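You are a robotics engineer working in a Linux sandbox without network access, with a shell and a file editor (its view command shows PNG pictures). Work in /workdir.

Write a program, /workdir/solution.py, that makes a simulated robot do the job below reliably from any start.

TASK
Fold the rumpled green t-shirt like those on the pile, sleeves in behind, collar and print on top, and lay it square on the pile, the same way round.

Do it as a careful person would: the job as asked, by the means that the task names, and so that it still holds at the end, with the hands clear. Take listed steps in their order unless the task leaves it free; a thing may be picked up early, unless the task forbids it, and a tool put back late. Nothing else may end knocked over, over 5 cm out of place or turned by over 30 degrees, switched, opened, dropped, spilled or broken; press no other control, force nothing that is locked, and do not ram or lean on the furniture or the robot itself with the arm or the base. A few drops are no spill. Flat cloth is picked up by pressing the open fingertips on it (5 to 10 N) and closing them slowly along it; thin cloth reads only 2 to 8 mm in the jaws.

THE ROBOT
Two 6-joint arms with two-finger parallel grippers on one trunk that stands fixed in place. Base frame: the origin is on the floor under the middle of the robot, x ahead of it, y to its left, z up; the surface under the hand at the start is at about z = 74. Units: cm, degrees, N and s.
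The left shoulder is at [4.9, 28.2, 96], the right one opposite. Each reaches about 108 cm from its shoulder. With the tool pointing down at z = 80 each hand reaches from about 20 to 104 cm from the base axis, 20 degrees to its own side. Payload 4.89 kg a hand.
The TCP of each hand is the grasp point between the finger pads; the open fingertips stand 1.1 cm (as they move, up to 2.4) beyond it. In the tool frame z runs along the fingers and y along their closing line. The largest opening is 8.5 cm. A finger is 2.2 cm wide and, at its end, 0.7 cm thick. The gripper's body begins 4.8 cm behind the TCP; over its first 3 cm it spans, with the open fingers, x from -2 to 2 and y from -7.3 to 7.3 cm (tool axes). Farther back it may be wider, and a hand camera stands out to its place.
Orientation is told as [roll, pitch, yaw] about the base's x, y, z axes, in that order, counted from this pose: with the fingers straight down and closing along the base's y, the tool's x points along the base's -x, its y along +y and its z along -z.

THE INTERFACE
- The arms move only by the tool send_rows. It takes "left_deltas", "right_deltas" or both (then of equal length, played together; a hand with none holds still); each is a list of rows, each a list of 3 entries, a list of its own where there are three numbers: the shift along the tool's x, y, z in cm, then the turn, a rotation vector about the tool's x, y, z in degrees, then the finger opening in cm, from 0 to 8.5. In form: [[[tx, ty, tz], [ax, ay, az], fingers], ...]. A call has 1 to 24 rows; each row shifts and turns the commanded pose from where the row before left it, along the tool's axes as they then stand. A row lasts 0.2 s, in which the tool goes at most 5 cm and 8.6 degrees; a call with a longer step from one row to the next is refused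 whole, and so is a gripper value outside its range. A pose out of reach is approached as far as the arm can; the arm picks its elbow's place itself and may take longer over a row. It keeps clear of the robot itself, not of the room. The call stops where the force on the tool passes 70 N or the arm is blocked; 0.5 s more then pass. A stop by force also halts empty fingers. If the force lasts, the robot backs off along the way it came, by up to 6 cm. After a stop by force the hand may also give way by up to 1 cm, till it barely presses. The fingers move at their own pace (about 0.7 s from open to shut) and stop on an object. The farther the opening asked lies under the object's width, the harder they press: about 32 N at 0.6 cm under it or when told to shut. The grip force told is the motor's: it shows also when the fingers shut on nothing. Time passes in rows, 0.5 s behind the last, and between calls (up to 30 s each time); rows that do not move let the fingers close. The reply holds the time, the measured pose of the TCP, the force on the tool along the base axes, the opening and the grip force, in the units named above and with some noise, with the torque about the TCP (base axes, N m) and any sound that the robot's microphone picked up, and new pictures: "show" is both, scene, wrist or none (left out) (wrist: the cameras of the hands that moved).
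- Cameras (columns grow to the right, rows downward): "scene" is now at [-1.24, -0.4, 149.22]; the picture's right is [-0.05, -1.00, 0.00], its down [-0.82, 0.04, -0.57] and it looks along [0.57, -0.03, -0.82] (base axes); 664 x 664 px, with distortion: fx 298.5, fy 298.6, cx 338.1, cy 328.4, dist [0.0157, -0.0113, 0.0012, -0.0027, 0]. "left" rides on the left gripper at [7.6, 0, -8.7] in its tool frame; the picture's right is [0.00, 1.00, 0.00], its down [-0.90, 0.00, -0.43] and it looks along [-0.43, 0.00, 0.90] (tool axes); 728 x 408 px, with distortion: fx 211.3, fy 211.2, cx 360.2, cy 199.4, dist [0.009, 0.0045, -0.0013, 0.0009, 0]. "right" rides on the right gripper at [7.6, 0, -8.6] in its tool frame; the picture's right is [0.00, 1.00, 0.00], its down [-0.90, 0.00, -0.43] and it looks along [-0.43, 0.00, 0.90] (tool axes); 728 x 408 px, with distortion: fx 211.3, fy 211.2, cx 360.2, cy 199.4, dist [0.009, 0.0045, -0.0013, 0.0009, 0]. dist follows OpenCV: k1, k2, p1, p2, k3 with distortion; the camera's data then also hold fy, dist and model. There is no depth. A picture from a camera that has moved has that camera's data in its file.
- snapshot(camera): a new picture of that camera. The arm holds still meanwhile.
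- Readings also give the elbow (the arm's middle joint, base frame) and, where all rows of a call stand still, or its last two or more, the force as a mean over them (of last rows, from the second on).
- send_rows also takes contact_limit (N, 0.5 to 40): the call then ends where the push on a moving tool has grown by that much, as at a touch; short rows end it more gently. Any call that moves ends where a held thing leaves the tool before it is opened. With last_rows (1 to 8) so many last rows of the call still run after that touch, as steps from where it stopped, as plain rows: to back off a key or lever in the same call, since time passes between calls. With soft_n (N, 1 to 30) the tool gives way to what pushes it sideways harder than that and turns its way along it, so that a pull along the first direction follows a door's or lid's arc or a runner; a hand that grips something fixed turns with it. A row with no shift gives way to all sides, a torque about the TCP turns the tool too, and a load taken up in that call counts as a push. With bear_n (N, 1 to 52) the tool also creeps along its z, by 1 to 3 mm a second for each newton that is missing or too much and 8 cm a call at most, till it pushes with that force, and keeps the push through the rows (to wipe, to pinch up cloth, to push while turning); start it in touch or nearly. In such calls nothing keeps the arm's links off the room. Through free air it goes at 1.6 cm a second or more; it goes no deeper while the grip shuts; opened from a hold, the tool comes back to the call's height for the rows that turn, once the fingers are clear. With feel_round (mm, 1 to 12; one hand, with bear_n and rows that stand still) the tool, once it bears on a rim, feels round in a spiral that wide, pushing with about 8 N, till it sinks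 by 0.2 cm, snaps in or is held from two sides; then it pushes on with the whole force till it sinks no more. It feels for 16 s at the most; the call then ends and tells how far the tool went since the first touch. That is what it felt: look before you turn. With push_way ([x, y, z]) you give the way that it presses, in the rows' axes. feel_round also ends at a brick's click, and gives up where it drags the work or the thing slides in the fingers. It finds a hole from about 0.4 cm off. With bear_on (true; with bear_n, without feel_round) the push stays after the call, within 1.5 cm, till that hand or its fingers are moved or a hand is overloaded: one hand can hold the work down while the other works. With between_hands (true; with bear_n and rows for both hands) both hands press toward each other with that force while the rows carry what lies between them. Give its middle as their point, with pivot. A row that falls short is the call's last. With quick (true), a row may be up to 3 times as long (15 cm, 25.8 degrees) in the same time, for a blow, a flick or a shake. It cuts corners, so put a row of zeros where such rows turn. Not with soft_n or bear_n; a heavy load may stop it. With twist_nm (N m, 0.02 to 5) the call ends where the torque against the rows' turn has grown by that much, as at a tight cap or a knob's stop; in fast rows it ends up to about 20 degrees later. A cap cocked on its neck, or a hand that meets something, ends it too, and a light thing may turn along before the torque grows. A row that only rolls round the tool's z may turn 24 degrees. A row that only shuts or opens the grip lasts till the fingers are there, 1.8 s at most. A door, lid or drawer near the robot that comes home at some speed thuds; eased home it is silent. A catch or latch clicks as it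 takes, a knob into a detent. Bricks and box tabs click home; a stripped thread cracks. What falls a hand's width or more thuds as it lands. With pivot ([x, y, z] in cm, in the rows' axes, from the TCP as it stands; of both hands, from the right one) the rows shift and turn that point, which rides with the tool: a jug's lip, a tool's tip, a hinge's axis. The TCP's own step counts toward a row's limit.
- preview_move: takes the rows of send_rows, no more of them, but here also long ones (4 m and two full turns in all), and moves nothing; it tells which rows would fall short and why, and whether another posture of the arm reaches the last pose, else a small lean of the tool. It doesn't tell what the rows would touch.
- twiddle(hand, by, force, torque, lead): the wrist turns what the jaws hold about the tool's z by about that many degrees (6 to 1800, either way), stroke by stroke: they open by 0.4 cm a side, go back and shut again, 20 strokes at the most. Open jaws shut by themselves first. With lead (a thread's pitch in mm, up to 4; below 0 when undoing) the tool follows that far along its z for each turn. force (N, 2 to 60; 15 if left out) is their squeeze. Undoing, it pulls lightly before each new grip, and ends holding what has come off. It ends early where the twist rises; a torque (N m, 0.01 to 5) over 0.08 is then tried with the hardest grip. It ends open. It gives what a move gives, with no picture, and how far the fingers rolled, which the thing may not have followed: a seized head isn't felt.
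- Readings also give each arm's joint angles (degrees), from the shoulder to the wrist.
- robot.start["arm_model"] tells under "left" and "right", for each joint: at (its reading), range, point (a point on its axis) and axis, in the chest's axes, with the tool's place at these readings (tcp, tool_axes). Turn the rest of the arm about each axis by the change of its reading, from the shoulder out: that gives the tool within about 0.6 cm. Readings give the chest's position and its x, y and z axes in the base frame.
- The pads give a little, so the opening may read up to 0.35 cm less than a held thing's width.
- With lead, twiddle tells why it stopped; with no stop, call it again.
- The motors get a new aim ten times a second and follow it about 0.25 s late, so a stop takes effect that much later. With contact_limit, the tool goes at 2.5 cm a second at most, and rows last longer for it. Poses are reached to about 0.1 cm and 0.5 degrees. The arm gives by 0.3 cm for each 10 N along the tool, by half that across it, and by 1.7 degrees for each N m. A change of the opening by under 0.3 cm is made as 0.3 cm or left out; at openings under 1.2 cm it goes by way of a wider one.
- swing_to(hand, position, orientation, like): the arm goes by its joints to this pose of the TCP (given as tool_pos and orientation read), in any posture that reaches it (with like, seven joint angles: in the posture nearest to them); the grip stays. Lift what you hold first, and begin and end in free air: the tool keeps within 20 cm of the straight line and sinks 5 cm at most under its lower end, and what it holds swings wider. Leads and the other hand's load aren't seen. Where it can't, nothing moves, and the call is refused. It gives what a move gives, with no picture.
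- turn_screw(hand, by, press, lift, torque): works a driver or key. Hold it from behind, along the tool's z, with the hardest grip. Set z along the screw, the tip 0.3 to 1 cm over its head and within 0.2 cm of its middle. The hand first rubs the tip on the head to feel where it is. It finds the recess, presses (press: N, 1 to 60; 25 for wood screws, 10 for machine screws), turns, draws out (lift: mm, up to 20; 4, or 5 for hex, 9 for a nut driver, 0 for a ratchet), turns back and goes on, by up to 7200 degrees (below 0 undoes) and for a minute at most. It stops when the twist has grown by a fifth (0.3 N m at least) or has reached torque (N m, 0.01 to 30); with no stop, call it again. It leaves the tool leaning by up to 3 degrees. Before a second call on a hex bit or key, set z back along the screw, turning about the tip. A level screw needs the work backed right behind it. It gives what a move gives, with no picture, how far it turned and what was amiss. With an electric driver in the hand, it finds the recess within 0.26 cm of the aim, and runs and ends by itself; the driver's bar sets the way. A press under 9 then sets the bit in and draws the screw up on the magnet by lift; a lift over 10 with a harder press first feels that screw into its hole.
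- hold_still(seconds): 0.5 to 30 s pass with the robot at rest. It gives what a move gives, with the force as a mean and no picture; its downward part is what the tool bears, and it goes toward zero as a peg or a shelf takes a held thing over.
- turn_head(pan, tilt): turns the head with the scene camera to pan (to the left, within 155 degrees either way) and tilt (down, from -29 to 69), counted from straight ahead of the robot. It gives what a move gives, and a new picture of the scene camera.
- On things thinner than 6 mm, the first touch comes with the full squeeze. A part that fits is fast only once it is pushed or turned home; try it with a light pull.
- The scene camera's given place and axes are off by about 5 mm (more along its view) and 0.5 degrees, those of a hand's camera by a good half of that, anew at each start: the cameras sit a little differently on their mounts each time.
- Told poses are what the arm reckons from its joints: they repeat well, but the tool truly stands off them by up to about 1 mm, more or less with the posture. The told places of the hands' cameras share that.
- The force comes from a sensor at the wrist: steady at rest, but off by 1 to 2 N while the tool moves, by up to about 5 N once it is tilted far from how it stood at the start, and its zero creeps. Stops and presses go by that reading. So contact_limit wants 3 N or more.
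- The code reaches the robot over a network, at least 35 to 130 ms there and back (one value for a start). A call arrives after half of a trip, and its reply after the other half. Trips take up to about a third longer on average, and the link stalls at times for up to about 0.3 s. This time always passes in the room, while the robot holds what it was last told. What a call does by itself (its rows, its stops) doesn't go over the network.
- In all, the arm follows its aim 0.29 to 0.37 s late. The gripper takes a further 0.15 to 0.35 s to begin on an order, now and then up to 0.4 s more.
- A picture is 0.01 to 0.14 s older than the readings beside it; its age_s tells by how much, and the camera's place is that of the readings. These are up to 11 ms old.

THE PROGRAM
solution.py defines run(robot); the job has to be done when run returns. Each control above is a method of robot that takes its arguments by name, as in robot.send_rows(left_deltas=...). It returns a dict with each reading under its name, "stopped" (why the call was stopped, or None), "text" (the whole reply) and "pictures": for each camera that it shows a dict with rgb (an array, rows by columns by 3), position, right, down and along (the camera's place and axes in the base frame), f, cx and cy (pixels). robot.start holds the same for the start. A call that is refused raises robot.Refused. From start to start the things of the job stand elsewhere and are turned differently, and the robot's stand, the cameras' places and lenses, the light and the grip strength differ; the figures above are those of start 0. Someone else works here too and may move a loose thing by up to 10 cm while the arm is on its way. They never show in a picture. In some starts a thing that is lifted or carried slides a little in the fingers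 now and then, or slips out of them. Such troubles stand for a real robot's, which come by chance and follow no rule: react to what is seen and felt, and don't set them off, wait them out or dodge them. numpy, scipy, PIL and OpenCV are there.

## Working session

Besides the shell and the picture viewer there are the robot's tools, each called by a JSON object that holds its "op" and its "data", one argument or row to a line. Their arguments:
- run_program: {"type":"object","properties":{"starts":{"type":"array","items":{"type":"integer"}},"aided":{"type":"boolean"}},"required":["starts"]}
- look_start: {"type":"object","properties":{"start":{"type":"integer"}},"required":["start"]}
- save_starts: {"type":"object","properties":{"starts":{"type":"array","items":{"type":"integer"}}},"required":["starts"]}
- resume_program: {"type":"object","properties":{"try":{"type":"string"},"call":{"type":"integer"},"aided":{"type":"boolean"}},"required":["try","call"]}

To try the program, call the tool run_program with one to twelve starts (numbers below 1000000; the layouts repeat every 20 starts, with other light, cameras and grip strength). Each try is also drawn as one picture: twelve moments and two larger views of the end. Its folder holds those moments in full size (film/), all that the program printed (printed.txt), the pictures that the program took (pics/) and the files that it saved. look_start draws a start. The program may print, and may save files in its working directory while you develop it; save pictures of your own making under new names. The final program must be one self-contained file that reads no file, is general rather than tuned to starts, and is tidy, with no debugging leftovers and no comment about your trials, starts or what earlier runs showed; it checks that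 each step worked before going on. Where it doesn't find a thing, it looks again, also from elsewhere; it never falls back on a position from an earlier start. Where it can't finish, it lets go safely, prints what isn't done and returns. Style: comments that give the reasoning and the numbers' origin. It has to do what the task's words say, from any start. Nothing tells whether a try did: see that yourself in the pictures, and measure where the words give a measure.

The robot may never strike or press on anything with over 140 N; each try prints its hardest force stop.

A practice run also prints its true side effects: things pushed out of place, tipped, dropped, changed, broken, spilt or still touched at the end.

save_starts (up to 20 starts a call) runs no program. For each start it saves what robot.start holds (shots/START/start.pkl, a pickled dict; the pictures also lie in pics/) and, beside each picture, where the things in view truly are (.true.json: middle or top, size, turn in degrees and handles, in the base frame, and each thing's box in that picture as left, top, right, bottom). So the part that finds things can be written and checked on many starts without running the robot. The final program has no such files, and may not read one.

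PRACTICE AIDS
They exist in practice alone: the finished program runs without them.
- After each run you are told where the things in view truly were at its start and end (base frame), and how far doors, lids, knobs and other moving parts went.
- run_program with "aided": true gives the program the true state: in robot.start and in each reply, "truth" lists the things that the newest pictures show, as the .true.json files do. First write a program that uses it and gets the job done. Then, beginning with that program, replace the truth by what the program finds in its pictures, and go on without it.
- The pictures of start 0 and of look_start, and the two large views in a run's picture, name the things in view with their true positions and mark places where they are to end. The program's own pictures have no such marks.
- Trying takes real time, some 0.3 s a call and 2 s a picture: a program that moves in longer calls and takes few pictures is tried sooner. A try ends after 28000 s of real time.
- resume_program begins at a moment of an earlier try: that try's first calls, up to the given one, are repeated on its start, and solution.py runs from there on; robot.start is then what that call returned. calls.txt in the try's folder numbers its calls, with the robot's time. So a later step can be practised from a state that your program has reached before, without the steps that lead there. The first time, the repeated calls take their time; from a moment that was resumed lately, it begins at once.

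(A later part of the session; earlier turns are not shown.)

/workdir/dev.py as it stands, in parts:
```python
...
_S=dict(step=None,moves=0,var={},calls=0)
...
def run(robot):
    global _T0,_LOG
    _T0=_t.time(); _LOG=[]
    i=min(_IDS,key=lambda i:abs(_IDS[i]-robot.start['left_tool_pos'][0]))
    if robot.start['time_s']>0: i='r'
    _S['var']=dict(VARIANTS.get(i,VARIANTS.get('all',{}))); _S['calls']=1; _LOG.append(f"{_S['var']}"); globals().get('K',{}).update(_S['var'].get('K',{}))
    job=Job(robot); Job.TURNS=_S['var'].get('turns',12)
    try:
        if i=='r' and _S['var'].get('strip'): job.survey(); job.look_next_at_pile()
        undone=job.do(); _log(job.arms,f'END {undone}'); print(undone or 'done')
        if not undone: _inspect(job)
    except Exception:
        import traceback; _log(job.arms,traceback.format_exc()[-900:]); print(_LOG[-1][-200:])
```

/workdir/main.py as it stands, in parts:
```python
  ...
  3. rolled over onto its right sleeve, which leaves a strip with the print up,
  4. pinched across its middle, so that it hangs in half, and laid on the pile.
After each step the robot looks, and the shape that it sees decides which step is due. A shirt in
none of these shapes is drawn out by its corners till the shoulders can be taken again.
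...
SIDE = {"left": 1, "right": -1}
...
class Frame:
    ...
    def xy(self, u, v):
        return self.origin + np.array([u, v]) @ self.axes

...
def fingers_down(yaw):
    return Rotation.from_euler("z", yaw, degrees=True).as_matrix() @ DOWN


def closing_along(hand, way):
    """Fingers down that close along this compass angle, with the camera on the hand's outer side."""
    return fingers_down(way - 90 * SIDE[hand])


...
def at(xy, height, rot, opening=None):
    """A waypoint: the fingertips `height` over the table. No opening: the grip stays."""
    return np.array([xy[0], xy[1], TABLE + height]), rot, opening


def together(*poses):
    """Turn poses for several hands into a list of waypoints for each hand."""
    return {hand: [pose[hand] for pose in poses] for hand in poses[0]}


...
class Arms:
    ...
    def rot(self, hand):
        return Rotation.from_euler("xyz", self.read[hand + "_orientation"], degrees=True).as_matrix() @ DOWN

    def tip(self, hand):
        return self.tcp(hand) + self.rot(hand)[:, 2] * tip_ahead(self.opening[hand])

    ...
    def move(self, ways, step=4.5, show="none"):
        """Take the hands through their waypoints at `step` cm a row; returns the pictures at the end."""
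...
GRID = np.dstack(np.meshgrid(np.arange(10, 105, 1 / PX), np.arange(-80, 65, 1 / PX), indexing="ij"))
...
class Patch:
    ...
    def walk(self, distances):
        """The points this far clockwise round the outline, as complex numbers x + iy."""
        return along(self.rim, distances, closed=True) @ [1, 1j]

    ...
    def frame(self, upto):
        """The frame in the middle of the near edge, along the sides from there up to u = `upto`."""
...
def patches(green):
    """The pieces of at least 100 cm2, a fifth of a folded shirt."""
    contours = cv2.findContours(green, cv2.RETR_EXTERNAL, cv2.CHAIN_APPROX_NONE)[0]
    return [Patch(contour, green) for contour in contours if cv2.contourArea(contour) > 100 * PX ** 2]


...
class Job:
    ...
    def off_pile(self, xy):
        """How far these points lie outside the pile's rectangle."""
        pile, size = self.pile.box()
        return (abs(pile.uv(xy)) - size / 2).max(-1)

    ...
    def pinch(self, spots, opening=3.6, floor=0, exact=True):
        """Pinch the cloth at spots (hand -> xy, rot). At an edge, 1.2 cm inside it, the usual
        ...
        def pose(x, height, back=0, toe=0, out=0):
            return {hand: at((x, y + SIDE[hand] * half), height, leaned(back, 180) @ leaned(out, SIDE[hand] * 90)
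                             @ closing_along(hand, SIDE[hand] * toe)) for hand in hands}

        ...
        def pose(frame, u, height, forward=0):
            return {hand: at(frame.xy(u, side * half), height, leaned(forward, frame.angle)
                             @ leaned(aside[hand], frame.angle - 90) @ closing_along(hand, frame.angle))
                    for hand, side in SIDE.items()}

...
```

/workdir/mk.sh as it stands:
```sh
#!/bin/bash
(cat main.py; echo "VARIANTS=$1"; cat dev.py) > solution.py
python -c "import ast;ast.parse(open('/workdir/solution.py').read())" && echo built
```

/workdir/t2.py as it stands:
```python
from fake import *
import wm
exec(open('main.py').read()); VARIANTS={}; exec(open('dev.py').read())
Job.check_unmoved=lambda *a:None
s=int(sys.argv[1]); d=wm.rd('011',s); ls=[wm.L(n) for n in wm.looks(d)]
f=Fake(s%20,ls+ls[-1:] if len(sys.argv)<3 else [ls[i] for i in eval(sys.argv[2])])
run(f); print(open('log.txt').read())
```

```bash
cd /workdir && sed -n 330,826p main.py
```

```text
        """The far edge (u) near this v."""
        u, v = frame.uv(self.points).T
        return u[abs(v - line) < within].max(initial=0)

    def box(self):
        """The frame in the middle of the tightest rectangle round it, and that one's length and width."""
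        turned = Frame((0, 0), (cv2.minAreaRect(self.outline.astype("f4"))[2] + 45) % 90 - 45)
        uv = turned.uv(self.outline)
        return Frame(turned.xy(*(uv.max(0) + uv.min(0)) / 2), turned.angle), np.ptp(uv, axis=0)

    def frame(self, upto):
        """The frame in the middle of the near edge, along the sides from there up to u = `upto`."""
        frame, us = Frame(self.middle, 0), np.arange(3.0, upto)
        for _ in range(4):
            u, v = frame.uv(self.points).T
            frame = Frame(frame.xy(np.percentile(u[abs(v) < abs(v).min() + 5], 0.3), 0), frame.angle)
            frame = frame.onto(us, self.edges(frame, us).mean(0))
        return frame


def patches(green):
    """The pieces of at least 100 cm2, a fifth of a folded shirt."""
    contours = cv2.findContours(green, cv2.RETR_EXTERNAL, cv2.CHAIN_APPROX_NONE)[0]
    return [Patch(contour, green) for contour in contours if cv2.contourArea(contour) > 100 * PX ** 2]


def table_edge(picture):
    """The x of the table's near edge: the sharpest step from its dark face up to its light top."""
    light, seen = in_plan(picture, np.log(picture["rgb"].mean(2, dtype="f4") + 6), TABLE)
    profile = np.median(light[:35 * PX, seen[:35 * PX].all(0)], axis=1)
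    return CORNER[0] + (np.argmax(profile[PX:] - profile[:-PX]) + PX / 2) / PX


def find_print(before, middle, after, height):
    """Take the print that the pictures `before` show on the pile, around `middle`, and seek it in
    those `after`, at this height and within 12 cm. Returns its new middle, or None."""
    def around(pictures, height, reach):
        plan = cv2.GaussianBlur(green_plan(pictures, height)[0].astype("f4"), (0, 0), 0.5 * PX)
        return cv2.getRectSubPix(plan, (2 * reach * PX,) * 2, tuple((middle - CORNER)[::-1] * PX))

    likeness = cv2.matchTemplate(around(after, height, 21), around(before, PILE, 9), cv2.TM_CCOEFF_NORMED)
    # A smooth print is 0.85 alike and more, a crumpled one about 0.5.
    if likeness.max() > 0.7:
        return middle + np.array(np.unravel_index(likeness.argmax(), likeness.shape)) / PX - 12


def shoulders_by_sleeves(shirt):
    """A spot (xy, outward) by the left and by the right shoulder seam, if both sleeves lie flat.

    The flat sleeve's outline, from 7 cm down the cuff over the tip to near the collar, is tried at
    every place of the seen outline. A corner of the hem can look alike, so the two are chosen as a
    pair: from tip to tip over the collar it is 60 cm, give or take what a rumple hides or adds.
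    """
    tips, offsets, fits = np.arange(0, shirt.around, 0.2), np.arange(-7.0, 20), []
    for side in SIDE.values():
        model = along(np.array([CUFF, TIP, SEAM, NECK]) * [1, side], math.dist(CUFF, TIP) + offsets) @ [1, 1j]
        seen = shirt.walk(tips[:, None] + side * offsets)
        a, b = model - model.mean(), seen - seen.mean(1, keepdims=True)
        turn = np.exp(1j * np.angle(b @ a.conj()))
        misfit = np.sqrt(np.mean(abs(b - turn[:, None] * a) ** 2, axis=1))
        fits.append((seen.mean(1) - turn * model.mean(), np.degrees(np.angle(turn)), misfit))
    apart = (tips - tips[:, None]) % shirt.around
    cost = fits[0][2][:, None] + fits[1][2] + 0.1 * np.maximum(abs(apart - 60) - 6, 0)
    best = np.unravel_index(cost.argmin(), cost.shape)
    frames = [Frame([origin[i].real, origin[i].imag], angle[i]) for i, (origin, angle, _) in zip(best, fits)]
    # Flat sleeves fit to about 0.25 cm each. So does any square corner, but only true sleeves
    # agree on where the neck is.
    if cost[best] > 0.9 or math.dist(*(frame.xy(NECK[0], 0) for frame in frames)) > 7:
        return None
    # 2 cm outside the seam the grips carry the body's sides, and the sleeves stand out beyond them.
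    u, v = along([SEAM, TIP], 1.9) - 1.2 * unit(SLOPE)
    return [(frame.xy(u, side * v), frame.angle + side * SLOPE) for side, frame in zip(SIDE.values(), frames)]


def shoulders_by_collar(shirt):
    """Such spots, found from the collar where the sleeves are rumpled or folded in.

    On the outline the collar is two sharp points, 9 to 15 cm apart, with a sag of about 1 cm
    between them and shoulders that fall away outward. The weakest of these marks decides.
    """
    def over(a, point, b):
        a, point, b = map(shirt.walk, (a, point, b))
        return ((point - a) * (b - a).conj()).imag / np.maximum(abs(b - a), 0.1)

    middle, half = (grid.ravel() for grid in np.meshgrid(np.arange(0, shirt.around, 0.2), np.arange(4.4, 7.5, 0.2)))
    left, right = middle - half, middle + half
    sag, span = -over(left, middle, right), abs(shirt.walk(left - 7) - shirt.walk(right + 7))
    marks = np.min([over(left - 2, left, left + 2), over(right - 2, right, right + 2), 0.7 * sag, 0.7 * (3.2 - sag),
                    0.4 * (-over(left, left - 7, right) - 0.5), 0.4 * (-over(left, right + 7, right) - 0.5),
                    0.4 * (span - 2 * half - 8)], axis=0)
    if marks.max() < 0.3:
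        return None
    spots, runs = [], np.arange(7, 17.1, 0.2)
    for side, collar in zip(SIDE.values(), (left[marks.argmax()], right[marks.argmax()])):
        # It is 11 cm from the collar's point to the seam. Where the outline bends before 17, the
        # sleeve is folded in: the grip then stays 6 cm short of that, so that the sleeve can fall free.
        straight = runs - abs(shirt.walk(collar - side * runs) - shirt.walk(collar)) < 1.5
        before, here, after = shirt.walk(collar - side * (runs[straight].max(initial=7) - 6) + np.array([-3, 0, 3]))
        outward = np.degrees(np.angle(after - before)) + 90
        spots.append(((here.real, here.imag) - 1.2 * unit(outward), outward))
    return spots


def shoulders_by_hem(shirt):
    """Such spots, found from the hem where just the body lies flat, with the hem toward the robot."""
    frame = shirt.frame(25)
    right, left = shirt.edges(frame, np.arange(2.0, 25))
    if not np.all(abs(left - right - 2 * HEM[1]) < 3):
        return None
    return [(frame.xy(shirt.top(frame, side * SEAM[1], 0.5) - 1.5, side * SEAM[1]), frame.angle + side * SLOPE)
            for side in SIDE.values()]


def shape_of(shirt):
    """Which of the planned shapes the shirt has, if any, and its frame.

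    The bars of 2.5 to 3 cm are what the finished packet may be off by, and the error of an edge.
    """
    frame, us = shirt.frame(25), np.arange(2.0, 42)
    body = us < 25  # Below the sleeves.
    u, v = frame.uv(shirt.points).T
    right, left = shirt.edges(frame, us)
    if abs(frame.angle) > 20 or abs(u.max() - COLLAR[0]) > 2.5:
        return None, None
    if shirt.face_up:
        frame = shirt.frame(42)
        if np.all(abs(left - right - 20) < 3.5) and abs(frame.uv(shirt.print)[:, 1].mean()) < 3:
            return "strip", frame
    elif np.all(abs(left - right - 2 * HEM[1])[body] < 3):
        # Both sleeves have to stand out, and neither shoulder may be turned in. Nor may the collar,
        # whose points then stand about 1 cm beyond its middle.
        points = min(shirt.top(frame, side * COLLAR[1], 2.5) for side in SIDE.values()) - shirt.top(frame, 0, 1)
        if min(v.max(), -v.min()) > HEM[1] + 2.5 and min(left[-1], -right[-1]) > SEAM[1] - 1 and points > 0.1:
            return "flat", frame
    elif np.all(abs(left - right - HEM[1] - HINGE)[body] < 3):
        # The right side is still unfolded, so the shirt's middle is found from there.
        frame = frame.onto(us[body], right[body] + HEM[1])
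        right, left = shirt.edges(frame, us)
        if np.all(abs(left - HINGE) < 2.5) and right.min() < -HEM[1] - 2.5:
            return "half", frame
    return None, None


# ---------------------------------------------------------------- the job

class Job:
    # Places for the left and the right hand to look from, which together cover the table.
    LOOKOUTS = ((54, 14), (54, -18)), ((44, 42), (44, -40)), ((64, 25), (64, -30))
    TURNS = 25  # The job takes 5 or 6 looks; the rest is for opening out a heap.

    def __init__(self, robot):
        self.arms = Arms(robot)
        self.lookout = self.LOOKOUTS[0]
        self.pictures = self.green = self.edge = self.pile = self.shirt = None
        self.bare_pile = None  # The last look at the pile and its middle, while the shirt may be on it.
        self.patted = False

    # ------------------------------------------------------------ looking

    def survey(self):
        """Find the pile and the shirt beside it. Where one isn't seen, look from elsewhere."""
        for lookout in (self.lookout, *self.LOOKOUTS):
            # From 41 cm up, with the cameras standing out sideways, the wide side of their
            # pictures takes in the shirt's whole length.
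            self.pictures = self.arms.move({hand: [at((min(max(x, 42), 64), y), 41, closing_along(hand, 0), 8.5)]
                                            for hand, (x, y) in zip(SIDE, lookout)}, step=4.9, show="both")
            self.edge = self.edge or table_edge(self.pictures["scene"])
            # The pile's outline is mostly that of its upper shirt, 1 cm below its top.
            piles = [patch for patch in patches(green_plan(self.pictures, PILE - 1)[0])
                     if patch.shows_print and all(abs(patch.box()[1] - 23) < 6)]
            if piles and not self.bare_pile:
                self.pile = min(piles, key=lambda patch: math.dist(patch.middle, (self.pile or patch).middle))
            if self.pile:
                self.green = green_plan(self.pictures, 0.4)[0]
                loose = [patch for patch in patches(self.green * (self.off_pile(GRID) > 2.5)) if abs(patch.middle[1]) < 58]
                self.shirt = max(loose, key=lambda patch: len(patch.points), default=None)
                if self.shirt or self.bare_pile:
                    return True
        return False

    def off_pile(self, xy):
        """How far these points lie outside the pile's rectangle."""
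        pile, size = self.pile.box()
        return (abs(pile.uv(xy)) - size / 2).max(-1)

    def look_next_at(self, middle):
        self.lookout = np.add(middle, (0, 13)), np.add(middle, (0, -13))

    def look_next_at_pile(self):
        """The right camera straight over the pile, and the left one over the strip's place beside it."""
        self.lookout = self.pile.middle + (0, 34), self.pile.middle + (0, 4)

    def check_unmoved(self, pictures, spots):
        """Compare what the hovering hands see around their spots with the last look from above."""
        green, seen = green_plan(pictures, 0.4)
        disc = cv2.getStructuringElement(cv2.MORPH_ELLIPSE, (4 * PX + 1,) * 2)  # 2 cm of play.
        changed = (green > cv2.dilate(self.green, disc)) | (green < cv2.erode(self.green, disc))
        seen &= np.any([np.linalg.norm(GRID - xy, axis=2) < 13 for xy in spots], axis=0)
        seen &= np.linalg.norm(GRID - self.pile.middle, axis=2) > 21  # The tall pile seems to shift.
        if np.sum(changed & seen) / PX ** 2 > 25:  # An edge of 25 cm that is 1 cm beyond the play.
            raise Trouble("the shirt has been moved")

    def packet(self):
        """The shirt on the pile, if it shows a smooth print about where the pile had its own."""
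        middle = find_print(*self.bare_pile, self.pictures, PILE + 2.8)
        if middle is not None and math.dist(middle, self.pile.middle) < 3.5:
            return min(patches(green_plan(self.pictures, PILE + 1.5)[0]),
                       key=lambda patch: math.dist(patch.middle, self.pile.middle), default=None)

    # ------------------------------------------------------------ handling

    def pinch(self, spots, opening=3.6, floor=0, exact=True):
        """Pinch the cloth at spots (hand -> xy, rot). At an edge, 1.2 cm inside it, the usual
        opening puts one fingertip on the table and one 3 cm in, so that all layers are taken."""
        arms = self.arms
        for hand in SIDE.keys() - spots.keys():
            arms.move({hand: [at((40, 42 * SIDE[hand]), 35, closing_along(hand, 0))]})
        hover = {hand: [at(xy, floor + height, rot, opening) for height in (14, 7)] for hand, (xy, rot) in spots.items()}
        pictures = arms.move(hover, step=4.9, show="wrist" if exact else "none")
        if exact:
            self.check_unmoved(pictures, [xy for xy, _ in spots.values()])
        arms.move({hand: [at(xy, floor + 1, rot)] for hand, (xy, rot) in spots.items()}, step=2)
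        arms.close_on_cloth(spots, opening)

    def put_down(self):
        """Lay whatever the hands hold on the table, clear of the pile, and let go of it."""
        arms = self.arms
        shut = [hand for hand in SIDE if arms.opening[hand] == 0]
        if not shut:
            return
        try:
            _, y, z = np.min([arms.tip(hand) for hand in shut], axis=0) - [0, 0, TABLE]
            aside = max(self.pile.middle[1] + 35 - y, 0) if z > 3 else 0
            up = max(30 - z, 0) if aside else 0
            ways = {}
            for hand in shut:
                # A hand that leans far forward would bring its forearm down on the table.
                tip, rot = arms.tip(hand), arms.rot(hand)
                erect = leaned(max(compass((-rot[2, 2], rot[0, 2])), 0), 180) @ rot
                ways[hand] = [(tip + (0, 0, up), rot, None), (tip + (0, aside, up), erect, None),
                              (tip + (0, aside, min(3 - z, 0)), erect, None)]
            arms.move(ways)
            arms.release(shut)
        except Trouble:
            arms.stay(shut, [8.5])

    # ------------------------------------------------------------ opening the shirt out

    def shoulders(self):
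        """Spots on the shoulders (hand -> xy, outward) by which the shirt comes to lie back up."""
        spots = shoulders_by_sleeves(self.shirt) or shoulders_by_collar(self.shirt) or shoulders_by_hem(self.shirt)
        if not spots:
            return None
        # With the print up, each hand takes the other's shoulder, which turns the shirt over.
        left, right = spots[::-1] if self.shirt.face_up else spots
        across = left[0] - right[0]
        # The hands need 20 cm between them, and can hardly cross.
        if np.linalg.norm(across) > 20 and across[1] > -10 and all(self.can_pinch(np.array([left[0], right[0]]))):
            return {"left": left, "right": right}

    def corners(self, side):
        """Spots on the far and the near corner of one side, or on one of them if they are close.

        What trails last when cloth is drawn out is a true corner of it. Taking the sides in turn
        therefore soon brings two such corners into the hands, and the shirt falls open.
        """
        points = self.shirt.points[self.can_pinch(self.shirt.points)]
        if not len(points):
            raise Trouble("the shirt lies where it cannot be pinched")
        spots = []
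        for way in (50, 150):
            corner = points[np.argmax(points @ unit(side * way))]
            outward = compass(corner - self.shirt.middle)
            spots.append((corner - 1.5 * unit(outward), outward))
        if math.dist(spots[0][0], spots[1][0]) < 20:
            return {"left" if spots[1][0][1] > 0 else "right": spots[1]}
        return dict(zip(SIDE, sorted(spots, key=lambda spot: -spot[0] @ unit(90 - 20 * side))))

    def can_pinch(self, xy):
        """On the table, short of the boxes at its back, and with room for a hand beside the pile."""
        return (xy[:, 0] > self.edge + 2.5) & (xy[:, 0] < self.edge + 57) & (xy[:, 1] > self.pile.middle[1] + 15)

    def open_out(self, spots, exact):
        """Draw the shirt out by these spots: its shoulders (exact) or just some corners."""
        across = spots["left"][0] - spots["right"][0] if len(spots) == 2 else np.zeros(2)
        heading = (compass(across) + 90) % 360 - 180 if len(spots) == 2 else 0
        grips, half = {}, np.linalg.norm(across) / 2
        for hand, (xy, outward) in spots.items():
            # Jaws close the same either way round. The way nearer to the pair's heading doesn't
            # twist the cloth as the pair is turned; the wrists' range sets the bounds.
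            way = heading + (outward - heading + 90) % 180 - 90
            grips[hand] = xy, closing_along(hand, SIDE[hand] * np.clip(SIDE[hand] * way, -80, 120))
        self.pinch(grips, exact=exact)
        if exact:
            # The grips are 32 cm apart on the flat shirt; 2 cm more draw the shoulders taut.
            # The hem is to lie 4.5 cm from the table's edge, but not where the arms are cramped.
            self.draw_out(list(spots), heading, min(half + 2, 17), max(self.edge + 4.5, 30) + 41)
        else:
            self.draw_out(list(spots), heading, half, self.edge + 53)

    def draw_out(self, hands, heading, half, end):
        """Let the shirt hang over the table's edge, and draw it along the table up to x = `end`.

        The hands go `half` to either side of a line that leaves room for the roll beside the pile.
        They lean back, so that the cloth runs straight out of the jaws, and outward to lift the
        sleeves clear; a step back before the last pull lets the sleeves fall flat.
        """
        arms, y = self.arms, max(self.pile.middle[1] + 45, 4)
        out = np.clip(2.2 * (half - 10), 0, 15)  # Each degree brings a wrist 0.45 cm inward.

        def pose(x, height, back=0, toe=0, out=0):
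            return {hand: at((x, y + SIDE[hand] * half), height, leaned(back, 180) @ leaned(out, SIDE[hand] * 90)
                             @ closing_along(hand, SIDE[hand] * toe)) for hand in hands}

        self.bare_pile, start = None, max(self.edge - 7.5, 20)
        self.look_next_at((end - 17, y))
        # Half of the turn is made on the way, so that the hands keep their distance.
        midway = Frame((np.mean([arms.tip(hand)[:2] for hand in hands], axis=0) + (start + 16, y)) / 2, heading / 2)
        arms.move(together({hand: (arms.tip(hand) + (0, 0, 8), arms.rot(hand), None) for hand in hands},
                           {hand: at(midway.xy(0, SIDE[hand] * max(0.9 * half, 10)), 22, closing_along(hand, heading / 2)) for hand in hands},
                           pose(start + 16, 30), pose(start, 47, 15)))
        arms.move(together(pose(start + 7, 40, 15), pose(end - 11, 10, 20, 10, out), pose(end - 2, 7, 25, 18, out),
                           pose(end - 3.5, 3.5, 25, 20, out), pose(end - 4, 1.3, 25, 20, out), pose(end, 1.2, 25, 20)), step=4)
        arms.release(hands)

    # ------------------------------------------------------------ folding

    def turn_over(self, frame, folds, lean, bulge, end_height):
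        """Carry the pinched edge over to the right. folds: hand -> the v of the hinge, the v where
        the cloth comes out of the jaws, and how much further than its length the flap is drawn.

        Straight up to over the hinge and straight down again keeps the cloth just slack, so the
        rest is not dragged along; a little of the arc (bulge) takes up most of that slack. The
        fingers lean as they come down, so that the pinched edge is laid out and not tucked under.
        """
        arms, ways = self.arms, {}
        for hand, (hinge, free, further) in folds.items():
            (u, v), length, ways[hand] = frame.uv(arms.tip(hand)), free - hinge, []
            for t in np.linspace(0, 1, 13)[1:]:
                across = length * ((1 - bulge) * (1 - 2 * t) + bulge * math.cos(math.pi * t))
                up = length * ((1 - bulge) * (1 - abs(1 - 2 * t)) + bulge * math.sin(math.pi * t))
                across += (v - free) * max(0, 1 - 3 * t) - further * max(0, 2 * t - 1)
                rot = leaned(lean * np.clip(2 * t - 0.6, 0, 1), frame.angle + 90) @ arms.rot(hand)
                ways[hand].append(at(frame.xy(u, hinge + across), up + 0.3 + end_height * t, rot))
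        arms.move(ways)
        arms.release(folds)

    def fold_left(self, frame):
        """Fold the left side in: one hand takes the sleeve's tip, the other the side by the hem."""
        points = frame.uv(self.shirt.points)
        tip = points[np.argmax(points @ unit(82))]
        edges = {"left": (tip[0] - 0.6, tip[1] - 0.3), "right": (3, self.shirt.edges(frame, [3])[1, 0])}
        self.pinch({hand: (frame.xy(u, v - 1.2), fingers_down(frame.angle)) for hand, (u, v) in edges.items()})
        self.look_next_at(frame.xy(24, -3))
        # About 3 cm of the sleeve are in the jaws, which then read 0.36. A thicker reading means
        # that they hold more of it, and a tip that lies above u = 37.7 has slack behind it. The
        # factors are fitted to measured folds.
        slack = np.clip(0.22 * (tip[0] - 37.7) - 4.5 * (self.arms.width("left") - 0.36), -1, 1)
        # The short flap by the hem is too stiff for a tight fold, so its hinge is further out.
        self.turn_over(frame, {"left": (HINGE, edges["left"][1] - 3 + slack, 1.1),
                               "right": (HINGE + 0.8, edges["right"][1] - 1.9, 0.5)}, 40, 0.15, 1.5)

    def roll(self, frame):
        """Turn the body over onto its right sleeve, which brings the print up."""
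        us = np.arange(2.0, 42)
        edge = np.poly1d(fit_line(us, self.shirt.edges(frame, us)[1]))
        self.pinch({hand: (frame.xy(u, edge(u) - 1.2), fingers_down(frame.angle)) for hand, u in (("left", 39), ("right", 4))})
        self.look_next_at_pile()
        # By the hem only 7 cm of cloth stay on the table. They slide along, so that hand goes further.
        self.turn_over(frame, {"left": (-HINGE - 0.3, edge(39) - 3, 0),
                               "right": (-HINGE - 0.6, edge(4) - 3, 2.2)}, 20, 0.1, 2)

    def stack(self, frame):
        """Pinch the strip across its middle, so that it hangs in half, and lay that on the pile."""
        arms, (pile, _) = self.arms, self.pile.box()
        u, v = frame.uv(self.shirt.points).T
        u = np.median(u[abs(v) < 2]) + 0.3
        # 5 cm from its side a grip holds the flap's inner part, which would else swing out. The right
        # hand, which stands upright, has to grip nearer to the side, or the cloth beyond it curls up.
        right, left = np.median(self.shirt.edges(frame, [u - 2, u, u + 2]), axis=1) + (3.8, -5)
        strip, half = Frame(frame.xy(u, (left + right) / 2), frame.angle), max((left - right) / 2, 4)

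        def pose(frame, u, height, forward=0):
            return {hand: at(frame.xy(u, side * half), height, leaned(forward, frame.angle)
                             @ leaned(aside[hand], frame.angle - 90) @ closing_along(hand, frame.angle))
                    for hand, side in SIDE.items()}

        def left_reaches(forward):
            return reaches("left", *pose(pile, 16, PILE + 19, forward)["left"][:2])

        # The wrists, 26.6 cm behind the fingertips, have to stay 17.5 cm apart, so the left hand
        # leans. It leans more, sideways and forward, where the pile's far end is out of its reach.
        aside = {"left": max(12, math.degrees(math.asin((17.5 - 2 * half) / 26.6))), "right": 0}
        while aside["left"] < 24 and not left_reaches(40):
            aside["left"] += 2
        forward = next(filter(left_reaches, (20, 30)), 40)

        self.look_next_at_pile()
        self.pinch({hand: (tip[:2], rot) for hand, (tip, rot, _) in pose(strip, 0, 0).items()}, opening=6)
        arms.move(together(pose(strip, 0, 8), pose(strip, 0, 29)), step=3)
        arms.check_grip(SIDE)
        self.bare_pile, self.patted = (self.pictures, self.pile.middle), False
        # The packet settles 0.5 cm to the right of the hands' middle, and turned that way by 2.5 degrees.
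        pile = Frame(pile.xy(0, 0.5), pile.angle + 2.5)
        pictures = arms.move(together(pose(pile, 13.5, PILE + 25, forward)), step=3, show="scene")
        arms.check_grip(SIDE)
        # The pile may have been moved meanwhile. The same camera for both looks cancels its error.
        middle = find_print({"scene": self.pictures["scene"]}, self.pile.middle, {"scene": pictures["scene"]}, PILE)
        if middle is not None and math.dist(middle, self.pile.middle) > 1:
            shift = middle - self.pile.middle
            self.pile.outline, self.pile.middle = self.pile.outline + shift, middle
            pile = Frame(pile.origin + shift, pile.angle)
            self.look_next_at_pile()
            arms.move(together(pose(pile, 13.5, PILE + 25, forward)), step=3)
        # The hanging ends are let down behind the pile and drawn up over its far edge, which smooths
        # them; where that is out of reach, they touch down on the edge itself. The fold then comes
        # toward the robot on a path that keeps the 22 cm of cloth a little slack, so that they stay put.
        landing = [(16, 22), (16, 18.5), (8, 18)] if left_reaches(40) else [(13.5, 20.5), (7.5, 19.5)]
        arms.move(together(*(pose(pile, u, PILE + height, forward) for u, height in landing),
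                           pose(pile, 0, PILE + 14.5, forward / 2), pose(pile, -6.3, PILE + 7.5, 5),
                           pose(pile, -9.7, PILE + 1.8)), step=2.5)
        # Leaving toward the robot tips the pinched ridge over, so that it lies down as the fold.
        # The wrists stay behind meanwhile, clear of the right arm's shoulder.
        arms.stay(SIDE, [3])
        arms.move(together(pose(pile, -12.6, PILE + 2.8, -7), pose(pile, -13.1, PILE + 6, -12)), step=2)
        arms.shake(SIDE)
        arms.shift(SIDE, (6, 0, 8))

    def pat(self):
        """Push the packet's right shoulder in; about a third of the push stays.

        The fingertips stop at the pile's edge, as the pile slides easily. A wall stands 22 cm from
        its middle, so the hand leans over the pile, which keeps the wrist and the camera clear.
        """
        pile, _ = self.pile.box()
        rot = leaned(30, pile.angle - 90) @ closing_along("right", pile.angle)
        over, above, beside, pushed = (at(pile.xy(6.5, v), PILE + height, rot, 5)
                                       for v, height in ((-5, 16), (-15.5, 7), (-15.5, 0.5), (-11, 0.5)))
        self.patted = True
        self.arms.move({"right": [over, above, beside]})
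        self.arms.move({"right": [pushed]}, step=1)
        self.arms.move({"right": [beside, above, over]}, step=3)

    def take_back(self):
        """Lift a badly laid shirt off the pile, to begin anew."""
        self.pinch({"right": (self.pile.middle, closing_along("right", 0))}, floor=PILE + 1, exact=False)
        self.arms.shift(["right"], (0, 0, 28))
        self.draw_out(["right"], 0, 0, self.edge + 53)

    # ------------------------------------------------------------ the whole

    def step(self, side, stuck):
        """Do what the last look calls for. A step that keeps failing needs the shirt laid anew."""
        shape, frame = shape_of(self.shirt)
        if shape and not stuck:
            return {"flat": self.fold_left, "half": self.roll, "strip": self.stack}[shape](frame)
        shoulders = None if stuck else self.shoulders()
        self.open_out(shoulders or self.corners(side), exact=bool(shoulders))

    def finish(self):
        """With the shirt on the pile: whether it lies neatly. If not, pat it or else take it back."""
        packet, (pile, size) = self.packet(), self.pile.box()
        # The right shoulder tends to spread while the strip hangs. It is patted from 1 cm on.
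        if packet and not self.patted and -pile.uv(packet.outline)[:, 1].min() > size[1] / 2 + 1:
            self.pat()
        # 2.5 cm are allowed, and the pile's rounded edges make it look 0.5 cm smaller all round.
        elif packet and self.off_pile(packet.outline).max() < 3:
            return True
        else:
            self.take_back()
        return False

    def do(self):
        """Look and act till the shirt lies neatly on the pile. Returns what isn't done, if anything."""
        self.arms.robot.turn_head(pan=0, tilt=55)
        troubles = 0
        for turn in range(self.TURNS + 1):
            try:
                if not self.survey():
                    return "the shirt or the pile is not to be seen"
                if turn == self.TURNS:
                    break  # The look has left the hands open and high above the table.
                if self.shirt:
                    self.step(side=(-1) ** turn, stuck=troubles >= 2)
                elif self.finish():
                    return None
                troubles = 0
            except Trouble as why:
                print(f"Looking again: {why}.")
                troubles += 1
                self.put_down()
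        return "the shirt could not be folded and laid on the pile"


def run(robot):
    undone = Job(robot).do()
    print(f"Not done: {undone}." if undone else "The shirt lies folded on the pile.")
```

```bash
cd /workdir && ls runs | tail -30 | tr '\n' ' '; echo; cut -c1-150 runs/029_start3/log.txt | grep -v -e pinched -e release -e "T top" | head -70
```

```text
029_start19 029_start3 029_start5 029_start6 029_start7 029_start8 030_start112 030_start113 030_start114 030_start115 030_start116 030_start117 030_start118 030_start119 030_start120 030_start122 030_start123 030_start129 031_start100 031_start101 031_start103 031_start105 031_start107 031_start108 031_start111 031_start113 031_start117 031_start119 031_start122 031_start127 
{'back': 1, 'turns': 17}
[c2 4s/8] shoulders True face_up False area 1210
[c2 4s/8] OPEN_OUT
[c12 38s/195] FOLD_LEFT frame [29.6  4.1] 0.0 edges [[-17.7, -17.5, -17.5, -17.5, -21.9, -22.9, -14.3], [17.3, 17.5, 17.5, 17.3, 21.9, 23.5, 13.7]]
[c21 68s/354] ROLL frame [29.2  4.8] -0.7 edges [[-17.4, -17.1, -17.2, -17.3, -21.8, -22.9, -16.1], [8.8, 8.9, 9.2, 9.5, 10.0, 10.3, 10.9]]
[c30 93s/483] STACK frame [ 28.6 -15.3] 0.6 edges [[-9.7, -9.8, -9.8, -9.7, -9.8, -10.1, -10.5], [9.3, 9.6, 10.0, 9.9, 9.8, 9.9, 9.7]]
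[c30 93s/483] pile [ 48.3 -43. ] 0.0 [23.  20.8] print [30.7  0.8]
print shift [0.2 0. ]
print shift [0.6 1. ]
[c41 128s/764] packet off 2.0 R [-9.6, -9.6, -10.2, -10.6, -11.0, -11.0, -11.4, -12.0, -12.4, -12.2] L [10.6, 10.6, 10.4, 10.4, 10.4, 10.6, 10.6, 10.8
[c41 128s/764] TAKE_BACK
[c53 166s/948] shoulders False face_up False area 490
[c53 166s/948] OPEN_OUT
[c63 200s/1117] shoulders True face_up False area 1160
[c63 200s/1117] OPEN_OUT
[c73 235s/1294] shoulders False face_up False area 1201
[c73 235s/1294] OPEN_OUT
[c83 268s/1446] shoulders False face_up True area 1368
[c83 268s/1446] OPEN_OUT
[c93 303s/1576] shoulders True face_up False area 1709
[c93 303s/1576] OPEN_OUT
[c103 340s/1738] shoulders True face_up False area 1661
[c103 340s/1738] OPEN_OUT
[c113 374s/1898] shoulders True face_up False area 1629
[c113 374s/1898] OPEN_OUT
[c123 408s/2038] shoulders True face_up False area 1610
[c123 408s/2038] OPEN_OUT
[c133 438s/2149] shoulders True face_up False area 1580
[c133 438s/2149] OPEN_OUT
[c143 468s/2260] shoulders True face_up False area 1608
[c143 468s/2260] OPEN_OUT
[c153 503s/2408] shoulders True face_up False area 1614
[c153 503s/2408] OPEN_OUT
[c163 533s/2521] shoulders True face_up False area 1584
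[c163 533s/2521] OPEN_OUT
[c173 566s/2645] END the shirt could not be folded and laid on the pile
```

```bash
cd /workdir && cat sq.py; cat ev.py; sed -n 95,125p runs/029_start3/calls.txt | cut -c1-140
```

```text
from wm import *
# usage: seq.py run starts first last cols : scene plans of the looks
run=sys.argv[1]; a,b,cols=map(int,sys.argv[3:6]); ims=[]; sc=float(sys.argv[6]) if len(sys.argv)>6 else 2.1
for s in eval(sys.argv[2]+','):
    ls=looks(rd(run,s))
    for i in range(a,b):
        if i<len(ls):
            im=gam(ortho(loadpic(ls[i]+'_left.png'),z=74.4,xr=(17,92),yr=(-35,45),s=sc,grid=False),.6); cv2.putText(im,f'{s}:{i}',(3,12),0,.4,(0,0,255),1)
        else: im=ims[0]*0
        ims.append(im)
cv2.imwrite('v/a.png',tile(ims,cols))
# end plans of all starts of a run (before any pat with -p)
from wm import *
import sys,os
from fin import pile_xy
ims=[]; sc=7
for d in sorted(glob.glob(f'runs/{sys.argv[1]}_*'),key=lambda d:int(d.split('start')[1])):
    s=int(d.split('start')[1]); c=pile_xy(s); ls=looks(d); k=-2 if len(sys.argv)>2 and 'PAT' in open(d+'/log.txt').read() else -1
    im=gam(ortho(loadpic(ls[k]+'_right.png'),z=79.7,xr=(c[0]-17,c[0]+17),yr=(c[1]-17,c[1]+17),s=sc,grid=False),.55)[:33*sc,:33*sc]
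    for q in np.array([[12.2,10.75],[12.2,-10.75],[-12.2,-10.75],[-12.2,10.75]])@np.array([[1,.0175],[-.0175,1]]): cv2.circle(im,(int((17-q[1])*sc),int((17-q[0])*sc)),2,(0,0,255),-1)
    cv2.putText(im,f'{s} n{len(ls)}',(4,14),0,.5,(0,0,255),1); ims.append(im)
cv2.imwrite('v/a.png',tile(ims,6))
95 309.9 s send_rows
96 320.1 s send_rows
97 325.8 s send_rows
98 331.1 s send_rows
99 332.7 s send_rows
100 333.8 s send_rows
101 336.2 s send_rows
102 337.5 s send_rows
103 339.8 s send_rows
104 343.0 s send_rows
105 344.8 s send_rows
106 354.6 s send_rows
107 359.2 s send_rows
108 364.7 s send_rows
109 366.8 s send_rows
110 367.8 s send_rows
111 370.2 s send_rows
112 371.5 s send_rows
113 373.7 s send_rows
114 376.9 s send_rows
115 378.8 s send_rows
116 388.6 s send_rows
117 393.3 s send_rows
118 398.5 s send_rows
119 400.7 s send_rows
120 401.7 s send_rows
121 404.2 s send_rows
122 405.4 s send_rows
123 407.6 s send_rows
124 410.9 s send_rows
125 412.8 s send_rows
```

```bash
cd /workdir && cp main.py main_v7.py && python - <<'E'
s=open('main.py').read()
s=s.replace('''        if shape and not stuck:
            return {"flat": self.fold_left, "half": self.roll, "strip": self.stack}[shape](frame)
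        shoulders = None if stuck else self.shoulders()
        self.open_out''','''        if shape and not stuck:
            self.draws = 0
            return {"flat": self.fold_left, "half": self.roll, "strip": self.stack}[shape](frame)
        # A tuck that is caught in the grips outlasts every draw by the shoulders; other grips free it.
        shoulders = None if stuck or self.draws == 3 else self.shoulders()
        self.draws = self.draws + 1 if shoulders else 0
        self.open_out''')
s=s.replace('''        self.patted = False

    # ---''','''        self.patted = False
        self.draws = 0  # How often in a row the shirt has been drawn out by its shoulders.

    # ---''')
s=s.replace("TURNS = 25  # The job takes 5 or 6 looks;","TURNS = 30  # The job takes 5 or 6 looks;")
open('main.py','w').write(s)
d=open('dev.py').read()
d=d.replace("job=Job(robot); ","job=Job(robot); job.draws=_S['var'].get('draws',0); ")
open('dev.py','w').write(d)
E
diff main_v7.py main.py; ./mk.sh "{'r':dict(turns=16,draws=3)}"
```

```text
478c478
<     TURNS = 25  # The job takes 5 or 6 looks; the rest is for opening out a heap.
---
>     TURNS = 30  # The job takes 5 or 6 looks; the rest is for opening out a heap.
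485a486
>         self.draws = 0  # How often in a row the shirt has been drawn out by its shoulders.
784a786
>             self.draws = 0
786c788,790
<         shoulders = None if stuck else self.shoulders()
---
>         # A tuck that is caught in the grips outlasts every draw by the shoulders; other grips free it.
>         shoulders = None if stuck or self.draws == 3 else self.shoulders()
>         self.draws = self.draws + 1 if shoulders else 0
built
```

{"op": "resume_program", "data": {
  "try": "029_start3",
  "call": 113,
  "aided": true
}}

```text
start 3: the program ran to its end; ended at 564 s after 57 calls; force stops 0; side effects: none; picture: runs/032_start3/film.png
truly, at the start (base frame, cm): green t-shirt middle [56.3, 0.7, 74.9], its own corners (two of the hem, then the upper outer ends) [[47.2, -7.4, 74.2], [34.2, 10.4, 74.3], [69.6, 25.0, 74.2], [53.5, -20.1, 74.1]], the middle of its top edge [75.8, -3.4, 74.2], 68% lying open; folded green t-shirt middle [48.4, -42.8, 77.1], turned -89.0 degrees; folded green t-shirt middle [49.2, -42.3, 75.0], turned -91.0 degrees; box of shirt bags middle [91.4, -48.5, 76.0], turned -92.0 degrees; box of collar cards middle [91.4, -25.5, 76.5], turned -87.0 degrees
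truly, at the end (base frame, cm): green t-shirt middle [48.0, -42.6, 79.4], its own corners (two of the hem, then the upper outer ends) [[58.1, -38.8, 78.5], [57.4, -49.1, 79.7], [53.8, -44.1, 78.6], [52.6, -40.8, 78.6]], the middle of its top edge [59.9, -43.4, 78.3], 29% lying open; folded green t-shirt middle [48.4, -42.8, 77.1], turned -89.0 degrees; folded green t-shirt middle [49.2, -42.3, 75.0], turned -91.0 degrees
done
```

```bash
cd /workdir && cut -c1-190 runs/032_start3/log.txt | grep -v -e pinched -e release -e "T top"; python sq.py 032 3 0 8 4 3
```

```text
{'turns': 16, 'draws': 3}
[c2 376s/6] OPEN_OUT
[c12 411s/117] shoulders True face_up True area 1695
[c12 411s/117] OPEN_OUT
[c22 446s/213] FOLD_LEFT frame [30.8  4.2] 0.4 edges [[-17.0, -17.4, -17.5, -17.3, -21.1, -21.8, -12.2], [17.2, 17.4, 17.3, 17.3, 21.7, 24.6, 11.8]]
[c31 475s/290] ROLL frame [30.6  4.9] 0.0 edges [[-16.9, -17.5, -17.5, -17.3, -21.3, -22.7, -12.9], [9.1, 9.3, 9.3, 9.1, 8.9, 8.7, 8.1]]
[c40 505s/386] STACK frame [ 30.2 -16.1] 3.5 edges [[-10.3, -10.1, -9.5, -9.3, -9.2, -9.4, -8.6], [9.8, 9.8, 9.7, 9.7, 9.3, 9.1, 8.4]]
[c40 505s/386] pile [ 48.3 -43. ] 0.0 [23.  20.8] print [31.7  0.8]
print shift [0.2 0. ]
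print shift [2.4 1.2]
[c51 544s/554] packet off 1.2 R [-9.0, -9.0, -9.4, -10.0, -10.4, -10.8, -11.0, -11.2, -11.4, -11.6] L [10.0, 10.2, 10.2, 10.2, 10.4, 10.4, 10.6, 10.6, 10.8, 10.8]
[c51 544s/554] PAT
print shift [2.2 1.2]
[c55 554s/573] packet off 1.2 R [-9.0, -9.0, -9.4, -10.0, -10.4, -10.8, -10.8, -10.8, -11.0, -11.0] L [10.0, 10.2, 10.2, 10.2, 10.2, 10.4, 10.6, 10.6, 10.8, 10.6]
[c55 554s/573] END None
```

View /workdir/runs/032_start3/film.png

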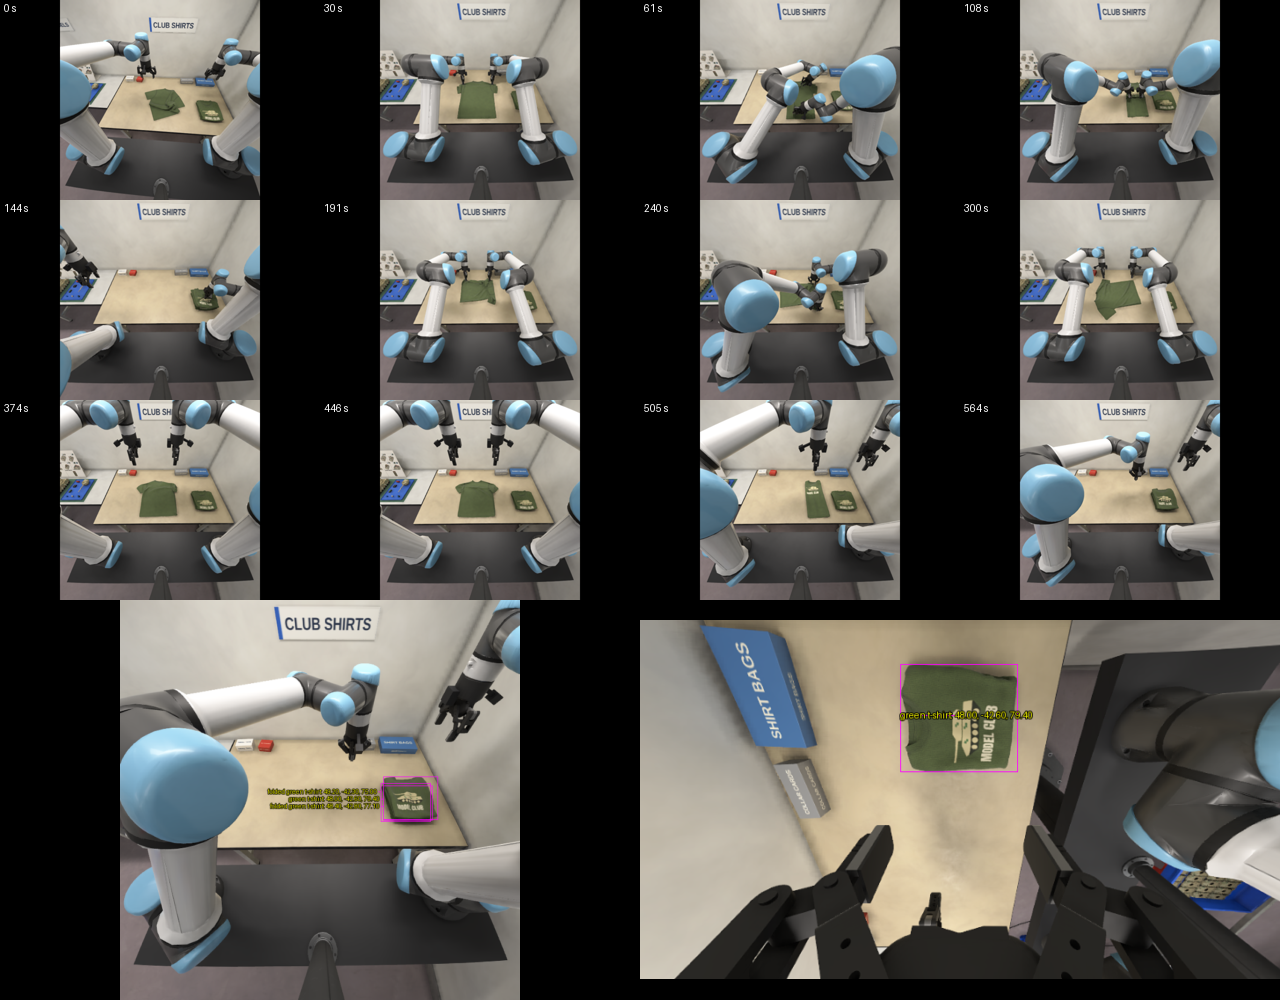

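```bash
cd /workdir && awk 'length>120{print NR": "length": "$0}' main.py; python -m pyflakes main.py 2>&1 | head; grep -n -i -E "start|trial|run |tried|earlier|debug|open\(|truth" main.py
```

```text
505: 123:                 loose = [patch for patch in patches(self.green * (self.off_pile(GRID) > 2.5)) if abs(patch.middle[1]) < 58]
548: 121:         hover = {hand: [at(xy, floor + height, rot, opening) for height in (14, 7)] for hand, (xy, rot) in spots.items()}
650: 142:                            {hand: at(midway.xy(0, SIDE[hand] * max(0.9 * half, 10)), 22, closing_along(hand, heading / 2)) for hand in hands},
653: 127:                            pose(end - 3.5, 3.5, 25, 20, out), pose(end - 4, 1.3, 25, 20, out), pose(end, 1.2, 25, 20)), step=4)
697: 127:         self.pinch({hand: (frame.xy(u, edge(u) - 1.2), fingers_down(frame.angle)) for hand, u in (("left", 39), ("right", 4))})
python3.13: No module named pyflakes
80:    run = np.append(0, np.cumsum(np.linalg.norm(np.diff(line, axis=0), axis=1)))
144:        self.robot, self.read = robot, dict(robot.start)
379:    The flat sleeve's outline, from 7 cm down the cuff over the tip to near the collar, is tried at
645:        self.bare_pile, start = None, max(self.edge - 7.5, 20)
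648:        midway = Frame((np.mean([arms.tip(hand)[:2] for hand in hands], axis=0) + (start + 16, y)) / 2, heading / 2)
651:                           pose(start + 16, 30), pose(start, 47, 15)))
652:        arms.move(together(pose(start + 7, 40, 15), pose(end - 11, 10, 20, 10, out), pose(end - 2, 7, 25, 18, out),
```

```bash
cd /workdir && python - <<'E'
s=open('main.py').read()
def rep(a,b):
    global s
    assert s.count(a)==1,a
    s=s.replace(a,b)
rep('''                loose = [patch for patch in patches(self.green * (self.off_pile(GRID) > 2.5)) if abs(patch.middle[1]) < 58]
''','''                loose = [patch for patch in patches(self.green * (self.off_pile(GRID) > 2.5))
                         if abs(patch.middle[1]) < 58]  # Further out is no longer this table.
''')
rep('''        hover = {hand: [at(xy, floor + height, rot, opening) for height in (14, 7)] for hand, (xy, rot) in spots.items()}
''','''        hover = {hand: [at(xy, floor + up, rot, opening) for up in (14, 7)] for hand, (xy, rot) in spots.items()}
''')
rep('''        arms.move(together({hand: (arms.tip(hand) + (0, 0, 8), arms.rot(hand), None) for hand in hands},
                           {hand: at(midway.xy(0, SIDE[hand] * max(0.9 * half, 10)), 22, closing_along(hand, heading / 2)) for hand in hands},
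                           pose(start + 16, 30), pose(start, 47, 15)))
        arms.move(together(pose(start + 7, 40, 15), pose(end - 11, 10, 20, 10, out), pose(end - 2, 7, 25, 18, out),
                           pose(end - 3.5, 3.5, 25, 20, out), pose(end - 4, 1.3, 25, 20, out), pose(end, 1.2, 25, 20)), step=4)
''','''        lifted = {hand: (arms.tip(hand) + (0, 0, 8), arms.rot(hand), None) for hand in hands}
        turning = {hand: at(midway.xy(0, SIDE[hand] * max(0.9 * half, 10)), 22, closing_along(hand, heading / 2))
                   for hand in hands}
        arms.move(together(lifted, turning, pose(start + 16, 30), pose(start, 47, 15)))
        arms.move(together(pose(start + 7, 40, 15), pose(end - 11, 10, 20, 10, out), pose(end - 2, 7, 25, 18, out),
                           pose(end - 3.5, 3.5, 25, 20, out), pose(end - 4, 1.3, 25, 20, out),
                           pose(end, 1.2, 25, 20)), step=4)
''')
rep('''        self.pinch({hand: (frame.xy(u, edge(u) - 1.2), fingers_down(frame.angle)) for hand, u in (("left", 39), ("right", 4))})
''','''        self.pinch({hand: (frame.xy(u, edge(u) - 1.2), fingers_down(frame.angle)) for hand, u in zip(SIDE, (39, 4))})
''')
rep('''  4. pinched across its middle, so that it hangs in half, and laid on the pile.
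''','''  4. pinched across its middle, so that it hangs in half, and laid on the pile,
  5. patted into line if its shoulder stands out, or taken back if it lies badly.
''')
open('main.py','w').write(s)
E
awk 'length>120{print NR": "length}' main.py; ./mk.sh "{'all':dict(turns=9)}"; for s in 51 29 24; do python t2.py $s > t2.out 2>&1; tail -2 t2.out | cut -c1-150; done
python - <<'E'
import ast,builtins
t=ast.parse(open('/workdir/main.py').read())
defs={n.name for n in ast.walk(t) if isinstance(n,(ast.FunctionDef,ast.ClassDef))}
src=open('/workdir/main.py').read()
import re
print('unused',[d for d in defs if len(re.findall(r'\b'+d+r'\b',src))<2])
print('consts',[(c,len(re.findall(r'\b'+c+r'\b',src))) for c in set(re.findall(r'\b[A-Z]{3,}\b',src)) if len(re.findall(r'\b'+c+r'\b',src))<2])
E
grep -n "58" -r /workdir/main_v1.py | head -3; python - <<'E'
import json,glob
for s in (0,6,8,11):
    f=glob.glob(f'/workdir/shots/{s}/pics/*scene.true.json')
    if f: print(s,[(t['name'],t.get('middle')) for t in (json.load(open(f[0])) if isinstance(json.load(open(f[0])),list) else json.load(open(f[0])).get('things',[]))])
E
```

```text
built
[c45 95s/10] END None

[c45 95s/10] END None

[c45 95s/11] END None

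unused []
consts [('TCP', 1)]
355:        found = [p for p in patches(self.green) if abs(p.middle[1]) < 58]
0 [('green t-shirt', None), ('folded green t-shirt', None), ('folded green t-shirt', None), ('box of collar cards', None)]
6 [('green t-shirt', None), ('folded green t-shirt', None), ('folded green t-shirt', None)]
8 [('green t-shirt', None), ('folded green t-shirt', None), ('folded green t-shirt', None)]
11 [('green t-shirt', None), ('folded green t-shirt', None), ('folded green t-shirt', None)]
```

```bash
cd /workdir && sed -i 's/# Further out is no longer this table\./# Not what stands beside the table./' main.py && cp main.py solution.py && cp main.py main_v8.py && md5sum solution.py && python -c "import solution"
```

```text
1fa26eef13874790019a5731e048eae7  solution.py
```

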